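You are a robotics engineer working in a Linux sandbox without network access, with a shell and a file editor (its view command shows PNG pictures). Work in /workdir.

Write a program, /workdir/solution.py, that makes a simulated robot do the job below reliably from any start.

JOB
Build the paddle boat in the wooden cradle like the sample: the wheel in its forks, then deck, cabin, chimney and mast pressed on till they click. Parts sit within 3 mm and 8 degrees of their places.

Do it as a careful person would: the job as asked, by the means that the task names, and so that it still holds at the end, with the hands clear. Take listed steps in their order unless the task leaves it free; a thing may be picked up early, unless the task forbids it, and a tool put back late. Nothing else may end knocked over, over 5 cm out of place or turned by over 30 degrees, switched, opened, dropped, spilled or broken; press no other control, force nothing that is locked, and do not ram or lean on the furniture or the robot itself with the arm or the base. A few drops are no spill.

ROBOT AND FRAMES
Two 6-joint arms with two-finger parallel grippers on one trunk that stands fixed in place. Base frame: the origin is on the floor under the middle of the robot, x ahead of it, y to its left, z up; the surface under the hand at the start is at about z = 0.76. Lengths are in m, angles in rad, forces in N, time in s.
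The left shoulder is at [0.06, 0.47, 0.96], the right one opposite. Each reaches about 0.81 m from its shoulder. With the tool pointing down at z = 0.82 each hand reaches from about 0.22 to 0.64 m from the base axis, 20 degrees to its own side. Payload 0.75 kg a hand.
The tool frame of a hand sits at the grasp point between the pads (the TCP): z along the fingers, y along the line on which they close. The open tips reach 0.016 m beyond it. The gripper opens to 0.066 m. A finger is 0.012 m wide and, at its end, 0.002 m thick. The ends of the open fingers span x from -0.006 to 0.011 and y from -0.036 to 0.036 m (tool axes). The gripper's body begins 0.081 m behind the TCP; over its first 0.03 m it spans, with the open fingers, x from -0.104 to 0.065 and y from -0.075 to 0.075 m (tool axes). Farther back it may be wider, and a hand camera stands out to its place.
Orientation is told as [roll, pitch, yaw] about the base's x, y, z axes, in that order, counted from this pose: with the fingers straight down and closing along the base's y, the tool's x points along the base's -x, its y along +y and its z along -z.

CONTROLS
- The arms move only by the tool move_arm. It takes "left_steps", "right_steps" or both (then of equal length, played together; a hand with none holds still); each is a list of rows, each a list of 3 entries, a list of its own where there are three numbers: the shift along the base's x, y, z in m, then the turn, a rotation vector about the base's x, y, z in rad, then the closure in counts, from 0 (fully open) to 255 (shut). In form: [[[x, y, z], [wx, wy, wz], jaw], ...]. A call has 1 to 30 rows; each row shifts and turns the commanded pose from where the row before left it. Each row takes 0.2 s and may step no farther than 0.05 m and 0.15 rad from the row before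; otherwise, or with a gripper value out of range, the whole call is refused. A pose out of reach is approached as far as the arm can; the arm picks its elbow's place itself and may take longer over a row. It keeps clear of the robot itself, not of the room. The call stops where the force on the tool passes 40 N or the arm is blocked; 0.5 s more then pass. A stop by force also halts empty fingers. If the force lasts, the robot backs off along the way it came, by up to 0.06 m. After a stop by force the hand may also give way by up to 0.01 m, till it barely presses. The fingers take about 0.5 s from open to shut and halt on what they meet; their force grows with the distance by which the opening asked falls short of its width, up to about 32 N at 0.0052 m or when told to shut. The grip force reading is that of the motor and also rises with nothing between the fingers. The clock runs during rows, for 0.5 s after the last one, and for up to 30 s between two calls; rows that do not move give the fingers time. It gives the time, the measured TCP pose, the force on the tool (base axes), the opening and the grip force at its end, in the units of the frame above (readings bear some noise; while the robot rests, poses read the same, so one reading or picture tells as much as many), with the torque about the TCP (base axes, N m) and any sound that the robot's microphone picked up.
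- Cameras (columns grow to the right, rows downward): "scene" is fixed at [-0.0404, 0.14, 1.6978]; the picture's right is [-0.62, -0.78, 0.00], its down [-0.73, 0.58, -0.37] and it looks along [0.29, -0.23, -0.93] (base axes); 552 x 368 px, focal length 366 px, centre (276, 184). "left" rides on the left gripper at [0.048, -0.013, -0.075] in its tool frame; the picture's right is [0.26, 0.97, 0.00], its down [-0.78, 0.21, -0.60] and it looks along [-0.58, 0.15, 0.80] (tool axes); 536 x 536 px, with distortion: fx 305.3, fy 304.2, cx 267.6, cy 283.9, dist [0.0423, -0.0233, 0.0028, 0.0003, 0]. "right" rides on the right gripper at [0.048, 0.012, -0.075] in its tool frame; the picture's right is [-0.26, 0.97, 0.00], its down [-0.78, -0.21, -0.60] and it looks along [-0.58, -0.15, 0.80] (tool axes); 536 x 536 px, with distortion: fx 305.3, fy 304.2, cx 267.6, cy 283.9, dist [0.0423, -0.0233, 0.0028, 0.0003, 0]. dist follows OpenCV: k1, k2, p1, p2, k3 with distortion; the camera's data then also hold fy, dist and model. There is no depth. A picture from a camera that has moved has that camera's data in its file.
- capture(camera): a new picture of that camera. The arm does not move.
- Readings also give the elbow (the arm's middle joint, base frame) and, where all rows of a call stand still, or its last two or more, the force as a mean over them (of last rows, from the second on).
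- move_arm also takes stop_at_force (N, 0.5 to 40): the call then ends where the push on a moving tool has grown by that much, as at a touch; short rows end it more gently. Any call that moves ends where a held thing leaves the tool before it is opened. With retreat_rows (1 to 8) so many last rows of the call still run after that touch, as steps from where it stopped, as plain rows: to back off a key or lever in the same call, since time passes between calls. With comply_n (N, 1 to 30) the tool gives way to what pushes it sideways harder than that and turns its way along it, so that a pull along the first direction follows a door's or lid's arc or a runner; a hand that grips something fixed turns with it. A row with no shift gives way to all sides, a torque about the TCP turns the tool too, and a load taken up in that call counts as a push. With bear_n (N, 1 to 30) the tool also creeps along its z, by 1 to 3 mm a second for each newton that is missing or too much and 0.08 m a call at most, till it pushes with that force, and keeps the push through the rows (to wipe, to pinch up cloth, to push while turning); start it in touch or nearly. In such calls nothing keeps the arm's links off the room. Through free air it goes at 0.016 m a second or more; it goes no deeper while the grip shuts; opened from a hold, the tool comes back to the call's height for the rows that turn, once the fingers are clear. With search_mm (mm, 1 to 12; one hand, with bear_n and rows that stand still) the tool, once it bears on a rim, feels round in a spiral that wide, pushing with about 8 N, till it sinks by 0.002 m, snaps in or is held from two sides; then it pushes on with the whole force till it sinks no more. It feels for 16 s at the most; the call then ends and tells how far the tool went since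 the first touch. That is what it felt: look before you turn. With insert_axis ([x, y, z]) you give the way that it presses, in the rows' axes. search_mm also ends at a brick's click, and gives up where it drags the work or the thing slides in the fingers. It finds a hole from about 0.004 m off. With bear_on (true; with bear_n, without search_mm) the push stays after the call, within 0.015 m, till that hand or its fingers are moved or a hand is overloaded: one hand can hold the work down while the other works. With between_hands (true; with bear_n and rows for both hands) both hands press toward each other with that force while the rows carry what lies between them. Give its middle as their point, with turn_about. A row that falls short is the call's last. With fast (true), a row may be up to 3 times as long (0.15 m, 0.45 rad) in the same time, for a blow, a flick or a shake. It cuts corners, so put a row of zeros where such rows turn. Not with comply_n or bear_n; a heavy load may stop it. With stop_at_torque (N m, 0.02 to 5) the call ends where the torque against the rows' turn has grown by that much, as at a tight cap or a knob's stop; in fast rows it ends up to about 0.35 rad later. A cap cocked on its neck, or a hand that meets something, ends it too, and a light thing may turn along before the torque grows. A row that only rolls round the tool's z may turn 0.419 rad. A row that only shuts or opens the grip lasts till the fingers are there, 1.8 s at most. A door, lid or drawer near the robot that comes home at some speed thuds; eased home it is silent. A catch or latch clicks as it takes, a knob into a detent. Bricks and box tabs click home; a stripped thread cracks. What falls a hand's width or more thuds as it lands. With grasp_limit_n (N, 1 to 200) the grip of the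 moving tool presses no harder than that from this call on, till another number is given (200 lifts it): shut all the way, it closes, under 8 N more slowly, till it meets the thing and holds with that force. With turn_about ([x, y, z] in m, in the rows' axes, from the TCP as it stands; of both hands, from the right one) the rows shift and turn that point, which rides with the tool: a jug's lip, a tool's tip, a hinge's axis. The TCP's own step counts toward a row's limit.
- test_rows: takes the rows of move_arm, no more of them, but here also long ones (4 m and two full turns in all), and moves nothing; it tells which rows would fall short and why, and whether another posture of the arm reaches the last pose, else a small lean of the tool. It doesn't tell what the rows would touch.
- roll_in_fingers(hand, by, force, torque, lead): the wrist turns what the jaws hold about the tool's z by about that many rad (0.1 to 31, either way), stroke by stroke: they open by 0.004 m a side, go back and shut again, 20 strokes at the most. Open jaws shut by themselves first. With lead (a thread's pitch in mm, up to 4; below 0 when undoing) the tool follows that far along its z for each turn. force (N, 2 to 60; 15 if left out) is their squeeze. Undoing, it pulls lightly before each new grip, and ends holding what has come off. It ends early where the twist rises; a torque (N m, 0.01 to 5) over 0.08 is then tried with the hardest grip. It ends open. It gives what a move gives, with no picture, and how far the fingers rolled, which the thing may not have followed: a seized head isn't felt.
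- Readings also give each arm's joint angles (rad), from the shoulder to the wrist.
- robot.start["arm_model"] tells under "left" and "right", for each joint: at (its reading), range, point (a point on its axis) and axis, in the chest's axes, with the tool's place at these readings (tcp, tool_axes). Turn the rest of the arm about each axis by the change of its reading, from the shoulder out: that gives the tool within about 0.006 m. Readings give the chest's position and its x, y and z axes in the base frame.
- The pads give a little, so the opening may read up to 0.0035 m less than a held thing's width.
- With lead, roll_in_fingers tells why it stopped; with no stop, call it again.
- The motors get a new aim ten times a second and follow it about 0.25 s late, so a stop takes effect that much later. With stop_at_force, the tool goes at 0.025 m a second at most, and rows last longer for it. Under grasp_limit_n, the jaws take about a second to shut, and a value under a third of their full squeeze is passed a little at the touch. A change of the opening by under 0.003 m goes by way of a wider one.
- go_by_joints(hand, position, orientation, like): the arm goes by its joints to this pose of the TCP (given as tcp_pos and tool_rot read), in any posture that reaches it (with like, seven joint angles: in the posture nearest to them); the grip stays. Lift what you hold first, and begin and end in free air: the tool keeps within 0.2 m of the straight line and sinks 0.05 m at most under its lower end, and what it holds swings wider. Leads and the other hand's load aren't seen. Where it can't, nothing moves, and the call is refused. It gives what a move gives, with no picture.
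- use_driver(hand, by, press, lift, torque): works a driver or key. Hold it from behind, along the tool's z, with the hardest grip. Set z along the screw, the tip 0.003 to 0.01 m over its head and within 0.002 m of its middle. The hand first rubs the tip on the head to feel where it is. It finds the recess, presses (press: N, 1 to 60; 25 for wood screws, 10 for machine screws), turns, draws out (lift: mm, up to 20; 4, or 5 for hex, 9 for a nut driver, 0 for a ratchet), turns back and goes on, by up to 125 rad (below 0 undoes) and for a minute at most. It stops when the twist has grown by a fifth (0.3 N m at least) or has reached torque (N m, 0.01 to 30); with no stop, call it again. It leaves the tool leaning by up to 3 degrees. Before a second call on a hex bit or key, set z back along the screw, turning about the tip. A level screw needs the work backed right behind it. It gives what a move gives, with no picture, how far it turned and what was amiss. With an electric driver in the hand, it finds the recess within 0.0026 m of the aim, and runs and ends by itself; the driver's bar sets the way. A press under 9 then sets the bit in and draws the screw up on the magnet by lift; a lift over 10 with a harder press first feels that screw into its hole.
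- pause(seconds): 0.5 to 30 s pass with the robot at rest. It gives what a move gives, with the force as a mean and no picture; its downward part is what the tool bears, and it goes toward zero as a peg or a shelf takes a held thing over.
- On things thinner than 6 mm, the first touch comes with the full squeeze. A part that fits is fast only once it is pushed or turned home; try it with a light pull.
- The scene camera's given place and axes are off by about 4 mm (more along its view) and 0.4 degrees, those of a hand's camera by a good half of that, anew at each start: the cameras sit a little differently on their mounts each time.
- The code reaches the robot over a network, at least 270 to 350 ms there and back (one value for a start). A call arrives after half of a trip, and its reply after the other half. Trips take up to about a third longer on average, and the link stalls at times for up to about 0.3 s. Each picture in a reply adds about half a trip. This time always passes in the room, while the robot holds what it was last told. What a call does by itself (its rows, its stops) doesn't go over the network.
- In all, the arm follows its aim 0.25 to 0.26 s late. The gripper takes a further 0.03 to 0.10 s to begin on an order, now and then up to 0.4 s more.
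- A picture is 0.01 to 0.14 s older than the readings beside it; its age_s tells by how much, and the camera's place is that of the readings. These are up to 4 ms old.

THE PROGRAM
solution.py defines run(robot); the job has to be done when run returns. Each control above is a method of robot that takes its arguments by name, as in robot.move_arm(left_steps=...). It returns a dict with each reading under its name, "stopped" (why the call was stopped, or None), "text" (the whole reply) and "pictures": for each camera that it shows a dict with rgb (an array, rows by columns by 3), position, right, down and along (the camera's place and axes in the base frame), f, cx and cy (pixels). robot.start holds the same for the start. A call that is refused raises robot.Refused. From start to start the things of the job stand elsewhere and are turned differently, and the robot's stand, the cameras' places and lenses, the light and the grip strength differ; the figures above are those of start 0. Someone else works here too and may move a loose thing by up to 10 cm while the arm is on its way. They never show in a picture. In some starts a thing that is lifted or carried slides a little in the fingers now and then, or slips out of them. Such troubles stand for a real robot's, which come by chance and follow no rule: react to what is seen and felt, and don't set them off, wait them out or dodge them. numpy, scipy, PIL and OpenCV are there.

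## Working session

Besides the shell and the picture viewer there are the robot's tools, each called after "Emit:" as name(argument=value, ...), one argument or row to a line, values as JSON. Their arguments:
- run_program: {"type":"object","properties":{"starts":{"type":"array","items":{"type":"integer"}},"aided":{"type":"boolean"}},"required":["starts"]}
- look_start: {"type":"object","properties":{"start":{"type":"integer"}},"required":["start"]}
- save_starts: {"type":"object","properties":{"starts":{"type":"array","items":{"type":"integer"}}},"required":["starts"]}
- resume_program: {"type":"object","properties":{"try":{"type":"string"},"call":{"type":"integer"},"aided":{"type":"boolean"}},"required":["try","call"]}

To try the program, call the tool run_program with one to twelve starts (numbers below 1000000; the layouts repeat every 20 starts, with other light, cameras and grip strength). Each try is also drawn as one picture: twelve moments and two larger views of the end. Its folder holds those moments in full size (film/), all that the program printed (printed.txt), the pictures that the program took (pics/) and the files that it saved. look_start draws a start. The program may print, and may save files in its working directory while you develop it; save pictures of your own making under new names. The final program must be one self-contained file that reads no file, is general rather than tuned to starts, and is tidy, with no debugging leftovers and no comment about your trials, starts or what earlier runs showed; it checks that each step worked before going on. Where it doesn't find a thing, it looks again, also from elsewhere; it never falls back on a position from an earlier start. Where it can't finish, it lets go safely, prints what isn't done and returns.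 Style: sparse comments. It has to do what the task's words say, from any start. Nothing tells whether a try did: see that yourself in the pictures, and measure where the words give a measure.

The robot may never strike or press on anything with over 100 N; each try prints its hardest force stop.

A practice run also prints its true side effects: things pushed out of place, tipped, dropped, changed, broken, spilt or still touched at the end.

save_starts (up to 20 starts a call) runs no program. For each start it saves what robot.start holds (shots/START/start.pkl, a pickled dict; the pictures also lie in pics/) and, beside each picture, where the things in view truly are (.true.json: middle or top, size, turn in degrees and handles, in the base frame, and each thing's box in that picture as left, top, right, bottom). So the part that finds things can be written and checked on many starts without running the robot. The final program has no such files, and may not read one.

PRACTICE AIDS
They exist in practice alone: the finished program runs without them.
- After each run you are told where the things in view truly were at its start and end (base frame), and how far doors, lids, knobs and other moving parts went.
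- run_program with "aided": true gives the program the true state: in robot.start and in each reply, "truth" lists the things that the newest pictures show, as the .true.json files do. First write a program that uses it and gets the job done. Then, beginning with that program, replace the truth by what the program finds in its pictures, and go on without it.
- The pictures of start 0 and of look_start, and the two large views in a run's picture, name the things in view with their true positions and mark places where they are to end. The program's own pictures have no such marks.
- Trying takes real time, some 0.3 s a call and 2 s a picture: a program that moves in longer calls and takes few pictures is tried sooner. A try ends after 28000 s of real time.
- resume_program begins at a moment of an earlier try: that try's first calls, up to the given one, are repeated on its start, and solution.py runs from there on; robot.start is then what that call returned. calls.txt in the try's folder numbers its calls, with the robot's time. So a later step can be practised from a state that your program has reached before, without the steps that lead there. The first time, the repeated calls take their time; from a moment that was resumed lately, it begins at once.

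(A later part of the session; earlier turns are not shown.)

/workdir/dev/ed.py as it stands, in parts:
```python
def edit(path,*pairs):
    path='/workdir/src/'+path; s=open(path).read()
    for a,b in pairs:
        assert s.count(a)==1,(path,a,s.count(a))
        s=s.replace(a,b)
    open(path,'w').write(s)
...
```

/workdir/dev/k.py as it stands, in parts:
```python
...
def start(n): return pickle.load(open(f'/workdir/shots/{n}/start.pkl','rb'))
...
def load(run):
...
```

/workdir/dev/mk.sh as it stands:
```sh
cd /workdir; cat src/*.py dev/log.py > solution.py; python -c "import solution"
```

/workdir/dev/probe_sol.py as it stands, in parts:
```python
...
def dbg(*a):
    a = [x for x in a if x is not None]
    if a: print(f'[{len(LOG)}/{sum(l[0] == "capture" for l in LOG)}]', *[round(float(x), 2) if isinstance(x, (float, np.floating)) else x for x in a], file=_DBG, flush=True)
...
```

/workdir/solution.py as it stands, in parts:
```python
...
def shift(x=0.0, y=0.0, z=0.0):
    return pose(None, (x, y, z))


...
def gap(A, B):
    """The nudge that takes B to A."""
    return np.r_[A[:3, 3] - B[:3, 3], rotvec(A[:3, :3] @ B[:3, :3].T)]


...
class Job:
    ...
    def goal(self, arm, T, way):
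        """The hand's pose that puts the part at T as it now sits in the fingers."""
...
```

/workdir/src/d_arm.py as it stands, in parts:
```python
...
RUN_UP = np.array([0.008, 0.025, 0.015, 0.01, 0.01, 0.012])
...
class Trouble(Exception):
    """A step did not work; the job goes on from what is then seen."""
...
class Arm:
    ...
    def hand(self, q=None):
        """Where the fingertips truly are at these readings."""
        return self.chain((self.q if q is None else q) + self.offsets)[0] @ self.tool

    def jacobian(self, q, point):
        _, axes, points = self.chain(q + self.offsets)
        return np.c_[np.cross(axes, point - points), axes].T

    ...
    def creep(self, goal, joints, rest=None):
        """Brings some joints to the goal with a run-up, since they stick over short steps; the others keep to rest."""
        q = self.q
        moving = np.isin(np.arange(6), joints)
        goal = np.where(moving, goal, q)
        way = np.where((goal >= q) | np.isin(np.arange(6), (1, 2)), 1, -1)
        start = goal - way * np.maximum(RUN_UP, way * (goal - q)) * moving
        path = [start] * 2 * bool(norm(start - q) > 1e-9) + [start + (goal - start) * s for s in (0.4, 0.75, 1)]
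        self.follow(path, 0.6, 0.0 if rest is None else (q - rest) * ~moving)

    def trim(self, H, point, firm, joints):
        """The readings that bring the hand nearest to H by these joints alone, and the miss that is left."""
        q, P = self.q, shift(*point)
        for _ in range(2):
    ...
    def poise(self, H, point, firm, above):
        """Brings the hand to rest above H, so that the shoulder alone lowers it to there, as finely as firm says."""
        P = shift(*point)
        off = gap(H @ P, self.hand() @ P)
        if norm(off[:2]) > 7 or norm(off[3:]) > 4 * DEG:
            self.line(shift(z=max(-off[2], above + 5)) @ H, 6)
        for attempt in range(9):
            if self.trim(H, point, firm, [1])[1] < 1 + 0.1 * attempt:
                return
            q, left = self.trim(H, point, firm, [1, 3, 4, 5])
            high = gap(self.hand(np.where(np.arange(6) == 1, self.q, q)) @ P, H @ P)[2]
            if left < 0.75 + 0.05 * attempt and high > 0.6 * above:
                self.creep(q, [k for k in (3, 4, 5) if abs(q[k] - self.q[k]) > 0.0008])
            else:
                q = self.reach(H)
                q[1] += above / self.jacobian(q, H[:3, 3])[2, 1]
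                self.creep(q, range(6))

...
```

```bash
cd /workdir/dev; python - <<'E'
from ed import *
edit('/workdir/src/d_arm.py',
("""        start = goal - way * np.maximum(RUN_UP, way * (goal - q)) * moving
""","""        start = goal - way * np.maximum(RUN_UP, way * (goal - q)) * moving
        if moving.all():
            # The wrist makes up for the swing of the arm, so that the fingers stay over their place.
            J = self.jacobian(goal, self.hand(goal)[:3, 3])[:2]
            back = np.linalg.lstsq(J[:, 3:5], J[:, :3] @ (goal - start)[:3], rcond=None)[0]
            start[3:5] = goal[3:5] + np.copysign(np.clip(np.abs(back), RUN_UP[3:5], 0.05), back)
"""),
("""        P = shift(*point)
        off = gap(H @ P, self.hand() @ P)
""","""        P, pops = shift(*point), self.link.pops
        off = gap(H @ P, self.hand() @ P)
"""),
("""        for attempt in range(9):
            if self.trim(H""","""        for attempt in range(9):
            if self.link.pops > pops:
                raise Trouble("something on the boat was knocked loose")
            if self.trim(H"""))
E
cat ed.py; sh mk.sh; cd ..; grep -c dbg solution.py
```

```text
def edit(path,*pairs):
    path='/workdir/src/'+path; s=open(path).read()
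    for a,b in pairs:
        assert s.count(a)==1,(path,a,s.count(a))
        s=s.replace(a,b)
    open(path,'w').write(s)
def between(path,a,b,new):
    path='/workdir/src/'+path; s=open(path).read(); i=s.index(a); j=s.index(b,i) if b else len(s)
    open(path,'w').write(s[:i]+new+s[j:])
29
Traceback (most recent call last):
  File "<stdin>", line 2, in <module>
  File "/workdir/dev/ed.py", line 2, in edit
    path='/workdir/src/'+path; s=open(path).read()
                                 ~~~~^^^^^^
FileNotFoundError: [Errno 2] No such file or directory: '/workdir/src//workdir/src/d_arm.py'
```

```bash
cd /workdir/dev; python - <<'E'
from ed import *
edit('d_arm.py',
("""        start = goal - way * np.maximum(RUN_UP, way * (goal - q)) * moving
""","""        start = goal - way * np.maximum(RUN_UP, way * (goal - q)) * moving
        if moving.all():
            # The wrist makes up for the swing of the arm, so that the fingers stay over their place.
            J = self.jacobian(goal, self.hand(goal)[:3, 3])[:2]
            back = np.linalg.lstsq(J[:, 3:5], J[:, :3] @ (goal - start)[:3], rcond=None)[0]
            start[3:5] = goal[3:5] + np.copysign(np.clip(np.abs(back), RUN_UP[3:5], 0.05), back)
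"""),
("""        P = shift(*point)
        off = gap(H @ P, self.hand() @ P)
""","""        P, pops = shift(*point), self.link.pops
        off = gap(H @ P, self.hand() @ P)
"""),
("""        for attempt in range(9):
            if self.trim(H""","""        for attempt in range(9):
            if self.link.pops > pops:
                raise Trouble("something on the boat was knocked loose")
            if self.trim(H"""))
E
sh mk.sh; cd ..; grep -c "makes up for" solution.py; tail -5 solution.py; cat dev/mk.sh
```

```text
1
        if st['fails'] and arm.side == ('left', 'right')[st['fails'] - 1]:
            st['fails'] -= 1; return False
        return ok
    Link.__init__, World.calibrate = init, calibrate
    Link.picture = lambda self, camera: worse(camera, _picture(self, camera))
cd /workdir; cat src/*.py dev/log.py > solution.py; python -c "import solution"
```

Emit:
run_program(
  starts=[9100,9101,9102,9103,9104,9107,9109,9110,9111,9116],
)

```text
start 9100: the program ran to its end; ended at 739 s after 280 calls; force stops 0; side effects: none; picture: runs/073_start9100/film.png
truly, at the start (base frame, m): red hull middle [0.299, 0.206, 0.774], turned 160.0 degrees; green paddle wheel middle [0.333, 0.11, 0.779], turned -103.0 degrees; yellow deck middle [0.279, -0.256, 0.766], turned -104.0 degrees; blue cabin middle [0.375, -0.176, 0.778], turned -107.0 degrees; orange chimney middle [0.363, -0.305, 0.782], turned 139.0 degrees; purple mast middle [0.349, -0.118, 0.774], turned 103.0 degrees; glued sample boat middle [0.452, 0.026, 0.817], turned -90.0 degrees; kitchen scale tare button middle [0.469, -0.305, 0.779], slid to -0.0 (shut 0.0, open 0.002); marker pen middle [0.505, 0.05, 0.769], turned -78.0 degrees; kitchen scale middle [0.555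, -0.25, 0.769], turned -90.0 degrees; sealer timer middle [0.677, -0.167, 0.79], turned to -51.4 degrees (shut -120.0, open 120.0); olive towel middle [0.645, 0.149, 0.781]; sealer arm middle [0.829, -0.18, 0.898], turned to -20.0 degrees (shut -20.0, open 0.0)
truly, at the end (base frame, m): red hull middle [0.325, -0.037, 0.784], turned -90.0 degrees; green paddle wheel middle [0.324, 0.027, 0.791], turned -89.0 degrees; yellow deck middle [0.325, -0.037, 0.798], turned -90.0 degrees; blue cabin middle [0.325, -0.047, 0.816], turned -90.0 degrees; orange chimney middle [0.324, -0.011, 0.82], turned -90.0 degrees; purple mast middle [0.325, -0.075, 0.831], turned 91.0 degrees; kitchen scale tare button middle [0.469, -0.305, 0.779], slid to -0.0 (shut 0.0, open 0.002); kitchen scale middle [0.555, -0.25, 0.769], turned -90.0 degrees
truly, parts that move: kitchen scale tare button slides from 0 (shut) to 2 (open) mm: -0 at the start, -0 to -0 on the way, -0 at the end; sealer timer turns from -120 (shut) to 120 (open) degrees: -51.4 at the start, -51.4 to -51.4 on the way, -51.4 at the end; sealer arm turns from -20 (shut) to 0 (open) degrees: -20 at the start, -20 to -20 on the way, -20 at the end
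The boat is built.
calls 280 pictures 90 real 1364 cpu 172

start 9101: the program ran to its end; ended at 844 s after 341 calls; force stops 0; side effects: none; picture: runs/073_start9101/film.png
truly, at the start (base frame, m): red hull middle [0.393, 0.327, 0.774], turned -9.0 degrees; green paddle wheel middle [0.471, 0.204, 0.779], turned -105.0 degrees; yellow deck middle [0.415, -0.221, 0.766], turned 169.0 degrees; blue cabin middle [0.471, -0.088, 0.778], turned -14.0 degrees; orange chimney middle [0.582, -0.024, 0.782], turned -106.0 degrees; purple mast middle [0.438, 0.009, 0.774], turned -126.0 degrees; kitchen scale tare button middle [0.569, -0.205, 0.779], slid to -0.0 (shut 0.0, open 0.002); glued sample boat middle [0.552, 0.126, 0.817], turned -90.0 degrees; marker pen middle [0.605, 0.15, 0.769], turned -78.0 degrees; kitchen scale middle [0.655, -0.15, 0.769], turned -90.0 degrees
truly, at the end (base frame, m): red hull middle [0.425, 0.063, 0.784], turned -90.0 degrees; green paddle wheel middle [0.425, 0.126, 0.791], turned -90.0 degrees; yellow deck middle [0.425, 0.063, 0.798], turned -90.0 degrees; blue cabin middle [0.425, 0.053, 0.816], turned 90.0 degrees; orange chimney middle [0.425, 0.089, 0.82], turned -101.0 degrees; purple mast middle [0.425, 0.025, 0.831], turned 88.0 degrees; kitchen scale tare button middle [0.569, -0.205, 0.779], slid to -0.0 (shut 0.0, open 0.002); glued sample boat middle [0.552, 0.126, 0.817], turned -90.0 degrees
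truly, parts that move: kitchen scale tare button slides from 0 (shut) to 2 (open) mm: -0 at the start, -0 to -0 on the way, -0 at the end; sealer timer turns from -120 (shut) to 120 (open) degrees: -51.4 at the start, -51.4 to -51.4 on the way, -51.4 at the end; sealer arm turns from -20 (shut) to 0 (open) degrees: -20 at the start, -20 to -20 on the way, -20 at the end
The boat is built.
calls 341 pictures 106 real 1528 cpu 201

start 9102: the program ran to its end; ended at 818 s after 339 calls; force stops 0; side effects: none; picture: runs/073_start9102/film.png
truly, at the start (base frame, m): red hull middle [0.36, 0.297, 0.774], turned -84.0 degrees; green paddle wheel middle [0.457, 0.207, 0.779], turned -70.0 degrees; yellow deck middle [0.341, -0.164, 0.766], turned -93.0 degrees; blue cabin middle [0.435, -0.24, 0.778], turned 68.0 degrees; orange chimney middle [0.424, -0.074, 0.782], turned -146.0 degrees; purple mast middle [0.436, -0.153, 0.764], turned -70.0 degrees; kitchen scale tare button middle [0.569, -0.205, 0.779], slid to -0.0 (shut 0.0, open 0.002); glued sample boat middle [0.552, 0.126, 0.817], turned -90.0 degrees; kitchen scale middle [0.655, -0.15, 0.769], turned -90.0 degrees; marker pen middle [0.605, 0.15, 0.769], turned -78.0 degrees
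truly, at the end (base frame, m): red hull middle [0.424, 0.065, 0.784], turned -90.0 degrees; green paddle wheel middle [0.423, 0.128, 0.791], turned -90.0 degrees; yellow deck middle [0.424, 0.065, 0.798], turned -90.0 degrees; blue cabin middle [0.424, 0.055, 0.816], turned 90.0 degrees; orange chimney middle [0.424, 0.091, 0.82], turned 162.0 degrees; purple mast middle [0.424, 0.027, 0.831], turned 90.0 degrees; kitchen scale tare button middle [0.569, -0.205, 0.779], slid to -0.0 (shut 0.0, open 0.002); glued sample boat middle [0.552, 0.126, 0.817], turned -90.0 degrees
truly, parts that move: kitchen scale tare button slides from 0 (shut) to 2 (open) mm: -0 at the start, -0 to -0 on the way, -0 at the end; sealer timer turns from -120 (shut) to 120 (open) degrees: -51.4 at the start, -51.4 to -51.4 on the way, -51.4 at the end
The boat is built.
calls 339 pictures 96 real 1401 cpu 147

start 9103: the program ran to its end; ended at 805 s after 320 calls; force stops 0; side effects: none; picture: runs/073_start9103/film.png
truly, at the start (base frame, m): red hull middle [0.369, 0.31, 0.774], turned 168.0 degrees; green paddle wheel middle [0.32, 0.146, 0.779], turned -71.0 degrees; yellow deck middle [0.285, -0.199, 0.766], turned -90.0 degrees; blue cabin middle [0.399, -0.274, 0.778], turned 35.0 degrees; orange chimney middle [0.369, 0.055, 0.792], turned -83.0 degrees; purple mast middle [0.428, -0.016, 0.77], turned 0.0 degrees; glued sample boat middle [0.502, 0.076, 0.817], turned -90.0 degrees; marker pen middle [0.555, 0.1, 0.769], turned -78.0 degrees; olive towel middle [0.695, 0.199, 0.781]; kitchen scale tare button middle [0.519, -0.255, 0.779], slid to -0.0 (shut 0.0, open 0.002)
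truly, at the end (base frame, m): red hull middle [0.374, 0.015, 0.784], turned -90.0 degrees; green paddle wheel middle [0.374, 0.078, 0.791], turned -90.0 degrees; yellow deck middle [0.374, 0.015, 0.798], turned -90.0 degrees; blue cabin middle [0.374, 0.005, 0.816], turned 91.0 degrees; orange chimney middle [0.374, 0.041, 0.82], turned -50.0 degrees; purple mast middle [0.374, -0.023, 0.831], turned 90.0 degrees; kitchen scale tare button middle [0.519, -0.255, 0.779], slid to -0.0 (shut 0.0, open 0.002); kitchen scale middle [0.605, -0.2, 0.769], turned -90.0 degrees; glued sample boat middle [0.502, 0.076, 0.817], turned -90.0 degrees
truly, parts that move: kitchen scale tare button slides from 0 (shut) to 2 (open) mm: -0 at the start, -0 to -0 on the way, -0 at the end; sealer timer turns from -120 (shut) to 120 (open) degrees: -51.4 at the start, -51.4 to -51.4 on the way, -51.4 at the end; tool cupboard door turns from 0 (shut) to 108 (open) degrees: 0 at the start, 0 to 0 on the way, 0 at the end; top stock drawer slides from 0 (shut) to 475 (open) mm: 0 at the start, 0 to 0 on the way, 0 at the end; second stock drawer slides from 0 (shut) to 475 (open) mm: 0 at the start, 0 to 0 on the way, 0 at the end; sealer arm turns from -20 (shut) to 0 (open) degrees: -20 at the start, -20 to -20 on the way, -20 at the end
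The boat is built.
calls 320 pictures 101 real 1464 cpu 197

start 9104: the program ran to its end; ended at 767 s after 311 calls; force stops 0; side effects: none; picture: runs/073_start9104/film.png
truly, at the start (base frame, m): red hull middle [0.337, 0.387, 0.774], turned -60.0 degrees; green paddle wheel middle [0.423, 0.248, 0.779], turned -90.0 degrees; yellow deck middle [0.372, -0.047, 0.766], turned 23.0 degrees; blue cabin middle [0.478, 0.054, 0.778], turned 74.0 degrees; orange chimney middle [0.309, -0.148, 0.782], turned -84.0 degrees; purple mast middle [0.376, 0.074, 0.774], turned -41.0 degrees; kitchen scale tare button middle [0.519, -0.155, 0.779], slid to -0.0 (shut 0.0, open 0.002); glued sample boat middle [0.502, 0.176, 0.817], turned -90.0 degrees; kitchen scale middle [0.605, -0.1, 0.769], turned -90.0 degrees; marker pen middle [0.555, 0.2, 0.769], turned -78.0 degrees; olive towel middle [0.695, 0.3, 0.781]; sealer timer middle [0.727, -0.016, 0.79], turned to -51.4 degrees (shut -120.0, open 120.0)
truly, at the end (base frame, m): red hull middle [0.375, 0.115, 0.784], turned -89.0 degrees; green paddle wheel middle [0.376, 0.178, 0.791], turned -90.0 degrees; yellow deck middle [0.375, 0.115, 0.798], turned -89.0 degrees; blue cabin middle [0.376, 0.104, 0.816], turned 91.0 degrees; orange chimney middle [0.375, 0.14, 0.82], turned -107.0 degrees; purple mast middle [0.376, 0.076, 0.831], turned 91.0 degrees; glued sample boat middle [0.502, 0.176, 0.817], turned -90.0 degrees; kitchen scale tare button middle [0.519, -0.155, 0.779], slid to -0.0 (shut 0.0, open 0.002); marker pen middle [0.555, 0.2, 0.769], turned -78.0 degrees
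truly, parts that move: kitchen scale tare button slides from 0 (shut) to 2 (open) mm: -0 at the start, -0 to -0 on the way, -0 at the end; sealer timer turns from -120 (shut) to 120 (open) degrees: -51.4 at the start, -51.4 to -51.4 on the way, -51.4 at the end; tool cupboard door turns from 0 (shut) to 108 (open) degrees: 0 at the start, 0 to 0 on the way, 0 at the end; top stock drawer slides from 0 (shut) to 475 (open) mm: 0 at the start, 0 to 0 on the way, 0 at the end; second stock drawer slides from 0 (shut) to 475 (open) mm: 0 at the start, 0 to 0 on the way, 0 at the end; sealer arm turns from -20 (shut) to 0 (open) degrees: -20 at the start, -20 to -20 on the way, -20 at the end
The boat is built.
calls 311 pictures 99 real 1404 cpu 162

start 9107: the program ran to its end; ended at 691 s after 267 calls; force stops 0; side effects: none; picture: runs/073_start9107/film.png
truly, at the start (base frame, m): red hull middle [0.475, 0.382, 0.774], turned 8.0 degrees; green paddle wheel middle [0.342, 0.257, 0.779], turned -90.0 degrees; yellow deck middle [0.327, -0.102, 0.766], turned -95.0 degrees; blue cabin middle [0.441, 0.058, 0.778], turned 80.0 degrees; orange chimney middle [0.43, -0.008, 0.782], turned -51.0 degrees; purple mast middle [0.432, -0.181, 0.764], turned -58.0 degrees; kitchen scale tare button middle [0.519, -0.155, 0.779], slid to -0.0 (shut 0.0, open 0.002); glued sample boat middle [0.502, 0.176, 0.817], turned -90.0 degrees; kitchen scale middle [0.605, -0.1, 0.769], turned -90.0 degrees; marker pen middle [0.555, 0.2, 0.769], turned -78.0 degrees; sealer timer middle [0.727, -0.017, 0.79], turned to -51.4 degrees (shut -120.0, open 120.0)
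truly, at the end (base frame, m): red hull middle [0.375, 0.114, 0.784], turned -90.0 degrees; green paddle wheel middle [0.375, 0.177, 0.791], turned -91.0 degrees; yellow deck middle [0.375, 0.114, 0.798], turned -90.0 degrees; blue cabin middle [0.375, 0.104, 0.816], turned 91.0 degrees; orange chimney middle [0.375, 0.14, 0.82], turned -101.0 degrees; purple mast middle [0.374, 0.076, 0.831], turned 91.0 degrees; glued sample boat middle [0.502, 0.176, 0.817], turned -90.0 degrees; kitchen scale tare button middle [0.519, -0.155, 0.779], slid to -0.0 (shut 0.0, open 0.002); marker pen middle [0.555, 0.2, 0.769], turned -78.0 degrees
truly, parts that move: kitchen scale tare button slides from 0 (shut) to 2 (open) mm: -0 at the start, -0 to -0 on the way, -0 at the end; sealer timer turns from -120 (shut) to 120 (open) degrees: -51.4 at the start, -51.4 to -51.4 on the way, -51.4 at the end; sealer arm turns from -20 (shut) to 0 (open) degrees: -20 at the start, -20 to -20 on the way, -20 at the end
The boat is built.
calls 267 pictures 88 real 1272 cpu 153

start 9109: the program ran to its end; ended at 752 s after 294 calls; force stops 0; side effects: none; picture: runs/073_start9109/film.png
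truly, at the start (base frame, m): red hull middle [0.374, 0.258, 0.774], turned 154.0 degrees; green paddle wheel middle [0.353, 0.109, 0.779], turned -86.0 degrees; yellow deck middle [0.265, -0.251, 0.766], turned -90.0 degrees; blue cabin middle [0.391, -0.205, 0.778], turned 46.0 degrees; orange chimney middle [0.342, -0.154, 0.769], turned -140.0 degrees; purple mast middle [0.322, -0.081, 0.774], turned 162.0 degrees; glued sample boat middle [0.452, 0.026, 0.817], turned -90.0 degrees; kitchen scale tare button middle [0.469, -0.305, 0.779], slid to -0.0 (shut 0.0, open 0.002); marker pen middle [0.505, 0.05, 0.769], turned -78.0 degrees; kitchen scale middle [0.555, -0.25, 0.769], turned -90.0 degrees; olive towel middle [0.645, 0.149, 0.781]; sealer timer middle [0.677, -0.167, 0.79], turned to -51.4 degrees (shut -120.0, open 120.0)
truly, at the end (base frame, m): red hull middle [0.325, -0.037, 0.784], turned -90.0 degrees; green paddle wheel middle [0.325, 0.026, 0.791], turned -90.0 degrees; yellow deck middle [0.325, -0.037, 0.798], turned -90.0 degrees; blue cabin middle [0.325, -0.047, 0.816], turned 90.0 degrees; orange chimney middle [0.325, -0.011, 0.82], turned -127.0 degrees; purple mast middle [0.325, -0.075, 0.831], turned 89.0 degrees; kitchen scale tare button middle [0.469, -0.305, 0.779], slid to -0.0 (shut 0.0, open 0.002); kitchen scale middle [0.555, -0.25, 0.769], turned -90.0 degrees
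truly, parts that move: kitchen scale tare button slides from 0 (shut) to 2 (open) mm: -0 at the start, -0 to -0 on the way, -0 at the end; sealer timer turns from -120 (shut) to 120 (open) degrees: -51.4 at the start, -51.4 to -51.4 on the way, -51.4 at the end; sealer arm turns from -20 (shut) to 0 (open) degrees: -20 at the start, -20 to -20 on the way, -20 at the end
The boat is built.
calls 294 pictures 98 real 1403 cpu 183

start 9110: the program ran to its end; ended at 856 s after 346 calls; force stops 0; side effects: none; picture: runs/073_start9110/film.png
truly, at the start (base frame, m): red hull middle [0.347, 0.352, 0.774], turned -133.0 degrees; green paddle wheel middle [0.375, 0.205, 0.779], turned -100.0 degrees; yellow deck middle [0.355, -0.089, 0.766], turned 0.0 degrees; blue cabin middle [0.277, -0.023, 0.778], turned 84.0 degrees; orange chimney middle [0.312, 0.053, 0.782], turned 77.0 degrees; purple mast middle [0.44, 0.128, 0.765], turned -45.0 degrees; glued sample boat middle [0.502, 0.126, 0.817], turned -90.0 degrees; kitchen scale tare button middle [0.519, -0.205, 0.779], slid to -0.0 (shut 0.0, open 0.002); kitchen scale middle [0.605, -0.15, 0.769], turned -90.0 degrees; marker pen middle [0.555, 0.15, 0.769], turned -78.0 degrees; olive towel middle [0.695, 0.249, 0.781]; sealer timer middle [0.727, -0.067, 0.79], turned to -51.4 degrees (shut -120.0, open 120.0)
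truly, at the end (base frame, m): red hull middle [0.374, 0.064, 0.784], turned -90.0 degrees; green paddle wheel middle [0.374, 0.128, 0.791], turned -90.0 degrees; yellow deck middle [0.374, 0.064, 0.798], turned -90.0 degrees; blue cabin middle [0.374, 0.053, 0.816], turned 89.0 degrees; orange chimney middle [0.374, 0.089, 0.82], turned 14.0 degrees; purple mast middle [0.374, 0.025, 0.831], turned 90.0 degrees; kitchen scale tare button middle [0.519, -0.205, 0.779], slid to -0.0 (shut 0.0, open 0.002); glued sample boat middle [0.502, 0.126, 0.817], turned -90.0 degrees; marker pen middle [0.555, 0.15, 0.769], turned -78.0 degrees
truly, parts that move: kitchen scale tare button slides from 0 (shut) to 2 (open) mm: -0 at the start, -0 to -0 on the way, -0 at the end; sealer timer turns from -120 (shut) to 120 (open) degrees: -51.4 at the start, -51.4 to -51.4 on the way, -51.4 at the end; tool cupboard door turns from 0 (shut) to 108 (open) degrees: 0 at the start, 0 to 0 on the way, 0 at the end; top stock drawer slides from 0 (shut) to 475 (open) mm: 0 at the start, 0 to 0 on the way, 0 at the end; second stock drawer slides from 0 (shut) to 475 (open) mm: 0 at the start, 0 to 0 on the way, 0 at the end; sealer arm turns from -20 (shut) to 0 (open) degrees: -20 at the start, -20 to -20 on the way, -20 at the end
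the mast has shifted in the fingers
The boat is built.
calls 346 pictures 107 real 1526 cpu 208

start 9111: the program ran to its end; ended at 1084 s after 440 calls; force stops 0; side effects: none; picture: runs/073_start9111/film.png
truly, at the start (base frame, m): red hull middle [0.497, 0.341, 0.774], turned -173.0 degrees; green paddle wheel middle [0.407, 0.257, 0.779], turned -95.0 degrees; yellow deck middle [0.302, -0.108, 0.766], turned -92.0 degrees; blue cabin middle [0.535, 0.038, 0.778], turned -61.0 degrees; orange chimney middle [0.306, 0.057, 0.782], turned -28.0 degrees; purple mast middle [0.316, 0.142, 0.768], turned -69.0 degrees; glued sample boat middle [0.502, 0.176, 0.817], turned -90.0 degrees; marker pen middle [0.555, 0.2, 0.769], turned -78.0 degrees; olive towel middle [0.695, 0.299, 0.781]; kitchen scale tare button middle [0.519, -0.155, 0.779], slid to -0.0 (shut 0.0, open 0.002); power bank middle [0.784, 0.329, 0.768], turned -90.0 degrees; kitchen scale middle [0.605, -0.1, 0.769], turned -90.0 degrees
truly, at the end (base frame, m): red hull middle [0.375, 0.114, 0.784], turned -91.0 degrees; green paddle wheel middle [0.375, 0.178, 0.791], turned -90.0 degrees; yellow deck middle [0.375, 0.114, 0.798], turned -90.0 degrees; blue cabin middle [0.375, 0.104, 0.816], turned -91.0 degrees; orange chimney middle [0.375, 0.14, 0.82], turned 176.0 degrees; purple mast middle [0.375, 0.076, 0.831], turned 89.0 degrees; glued sample boat middle [0.502, 0.176, 0.817], turned -90.0 degrees; marker pen middle [0.555, 0.2, 0.769], turned -78.0 degrees; kitchen scale tare button middle [0.519, -0.155, 0.779], slid to -0.0 (shut 0.0, open 0.002)
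truly, parts that move: kitchen scale tare button slides from 0 (shut) to 2 (open) mm: -0 at the start, -0 to -0 on the way, -0 at the end; sealer timer turns from -120 (shut) to 120 (open) degrees: -51.4 at the start, -51.4 to -51.4 on the way, -51.4 at the end; sealer arm turns from -20 (shut) to 0 (open) degrees: -20 at the start, -20 to -20 on the way, -20 at the end
the cabin is not in the fingers as it was
the chimney is not in the fingers as it was
The boat is built.
calls 440 pictures 131 real 1783 cpu 224

start 9116: the program ran to its end; ended at 873 s after 350 calls; force stops 0; side effects: none; picture: runs/073_start9116/film.png
truly, at the start (base frame, m): red hull middle [0.387, 0.371, 0.774], turned 32.0 degrees; green paddle wheel middle [0.418, 0.249, 0.779], turned -86.0 degrees; yellow deck middle [0.302, -0.086, 0.766], turned -95.0 degrees; blue cabin middle [0.425, -0.044, 0.778], turned -145.0 degrees; orange chimney middle [0.447, 0.139, 0.782], turned -109.0 degrees; purple mast middle [0.441, -0.187, 0.764], turned 174.0 degrees; kitchen scale tare button middle [0.519, -0.155, 0.779], slid to -0.0 (shut 0.0, open 0.002); glued sample boat middle [0.502, 0.176, 0.817], turned -90.0 degrees; kitchen scale middle [0.605, -0.1, 0.769], turned -90.0 degrees; marker pen middle [0.555, 0.2, 0.769], turned -78.0 degrees; olive towel middle [0.695, 0.299, 0.781]; sealer timer middle [0.727, -0.017, 0.79], turned to -51.4 degrees (shut -120.0, open 120.0)
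truly, at the end (base frame, m): red hull middle [0.374, 0.115, 0.784], turned -90.0 degrees; green paddle wheel middle [0.373, 0.178, 0.791], turned -90.0 degrees; yellow deck middle [0.374, 0.115, 0.798], turned -90.0 degrees; blue cabin middle [0.374, 0.105, 0.816], turned -89.0 degrees; orange chimney middle [0.375, 0.141, 0.82], turned 159.0 degrees; purple mast middle [0.374, 0.077, 0.831], turned 90.0 degrees; glued sample boat middle [0.502, 0.176, 0.817], turned -90.0 degrees; kitchen scale tare button middle [0.519, -0.155, 0.779], slid to -0.0 (shut 0.0, open 0.002); marker pen middle [0.555, 0.2, 0.769], turned -78.0 degrees
truly, parts that move: kitchen scale tare button slides from 0 (shut) to 2 (open) mm: -0 at the start, -0 to -0 on the way, -0 at the end; sealer timer turns from -120 (shut) to 120 (open) degrees: -51.4 at the start, -51.4 to -51.4 on the way, -51.4 at the end; sealer arm turns from -20 (shut) to 0 (open) degrees: -20 at the start, -20 to -20 on the way, -20 at the end
the mast has shifted in the fingers
The boat is built.
calls 350 pictures 105 real 1501 cpu 166
```

```bash
cd /workdir/dev; python runup.py '073*' 2>&1 | cut -c1-150; cd ../runs; grep -H "heard.*pop" 073*/dbg.txt; for s in 9110 9111 9116; do echo "== $s"; grep -B6 -A3 '!!' 073_start$s/dbg.txt | cut -c1-130; done; cd ../dev; cat > cc.py <<'E'
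import pickle,glob,sys,numpy as np
for pat in sys.argv[1:]:
    c={};n=0; downs=0
    for d in glob.glob('/workdir/runs/'+pat):
        L=pickle.load(open(d+'/log.pkl','rb')); n+=1
        for x in L['notes']:
            if x['kind']=='send' and len(x['aims']) in(4,6): c[x['held']]=c.get(x['held'],0)+1
        downs+=open(d+'/dbg.txt').read().count(' seen ')
    print(pat,n,{k:round(v/n,1) for k,v in c.items()},'seen',downs/n)
E
python cc.py '071*' '072*' '073*'
```

```text
073_start9100 {'chi r': 4.8, 'mas r': 6.4}
073_start9101 {'chi l': 1.7, 'mas r': 5.1}
073_start9102 {'chi l': 0.9, 'mas l': 11.2}
073_start9103 {'chi l': 2.8, 'mas l': 9.6}
073_start9104 {'chi l': 4.1, 'mas l': 11.0}
073_start9107 {'chi l': 2.5, 'mas l': 11.7}
073_start9109 {'chi l': 0.6, 'mas l': 13.6}
073_start9110 {'chi l': 0.0, 'mas r': 5.6}
073_start9111 {'chi l': 0.0, 'mas l': 10.7}
073_start9116 {'chi l': 0.0, 'mas l': 11.6}
073_start9102/dbg.txt:[134/46]   heard pop
073_start9102/dbg.txt:[295/90]   heard pop
== 9110
[249/79]   chimney sits [-0.1 -0.1  0.4 -0.1  0.3 41.4] 0.89 snaps 3 pops 0
[253/81] mast left right True 6.8
[262/83]   at grip 0 [ 0.5 -0.2  0.6 -0.   0.3  0.2]
[265/84]   slid [ 0.2  0.1 -0.6 -9.1  1.7 -0. ] 0.91
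[269/86]   other hand sees [  0.6   1.    0.1 -13.   16.  -18.2] 0.96 128
[269/86]   depth 0.82 [-0.1 -0.3  0.3]
[269/86] !! the mast has shifted in the fingers
[280/88]   seat [-0.5 -0.2 -0.  -0.6 -0.1 -0.3] 0.66 702
[280/88]   review deck 0.68 318
[280/88]   review cabin 0.68 274
== 9111
[153/52]   seen [ 0.7 -0.9  1.2  0.1  0.4 -0.2]
[158/54]   deck sits [ 1.3  0.2  2.6 -1.2  1.3  0.2] 0.67 snaps 0 pops 0
[162/55]   heard snap
[162/55]   fingertips on deck [-0.4 -0.4  0.4] 4.5
[167/57] cabin left 5.0
[175/59]   at grip 1 [ 1.1 -0.4  0.8  0.1 -0.6 -0.4]
[180/61] !! the cabin is not in the fingers as it was
[190/63]   seat [ 0.1 -1.1  0.3 -0.8 -0.1  0.3] 0.91 577
[190/63]   review deck 0.94 337
[195/65] cabin left left True 0.6
--
[272/87]   look 6.36
[282/87]   down [-0.7  5.1 -7.5] [-1.1, 4.8, 4.5] 4
[283/87]   down [-1.1  5.4 -7.9] [-6.4, 7.3, 4.9] 8
[284/87]   down [-1.1  5.1 -8.2] [3.2, -2.6, 11.2] 12
[285/87]   down [ -1.5   6.5 -10.4] [-1.2, 3.5, 11.7] 17
[286/87]   down [ -2.6   7.6 -13.8] [3.3, -1.8, 13.4] 23
[288/89] !! the chimney is not in the fingers as it was
[301/91]   seat [ 1.  -0.3  0.4  0.3 -0.3  0.4] 0.88 727
[301/91]   review deck 0.9 343
[301/91]   review cabin 0.93 348
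== 9116
[225/73]   chimney sits [-0.1 -0.   0.2  0.1  0.3  0.1] 0.85 snaps 3 pops 0
[230/75] mast right left True 5.7
[238/77]   at grip 1 [ 1.9  1.1 -0.3 -0.1 -0.3 -0.2]
[243/79]   slid [-0.1  0.6 -5.  -5.6  1.8  0.6] 0.86
[245/80]   other hand sees [-1.3  2.  -1.2  0.1 12.9 23.9] 0.87 110
[245/80]   depth 0.87 [-0.3  0.2  0.7]
[245/80] !! the mast has shifted in the fingers
[257/82]   seat [-1.3 -0.8  0.2  0.   0.2 -0.1] 0.8 763
[257/82]   review deck 0.83 334
[257/82]   review cabin 0.9 296
071* 12 {None: 40.4, 'hull': 3.5, 'wheel': 7.2, 'deck': 6.1, 'cabin': 8.3, 'chimney': 17.7, 'mast': 21.4} seen 1.1666666666666667
072* 8 {None: 42.2, 'mast': 16.2, 'hull': 4.0, 'wheel': 4.0, 'deck': 9.9, 'cabin': 8.1, 'chimney': 19.9} seen 0.875
073* 10 {None: 37.9, 'mast': 19.0, 'hull': 4.3, 'wheel': 5.4, 'deck': 6.6, 'cabin': 6.7, 'chimney': 15.0} seen 0.6
```

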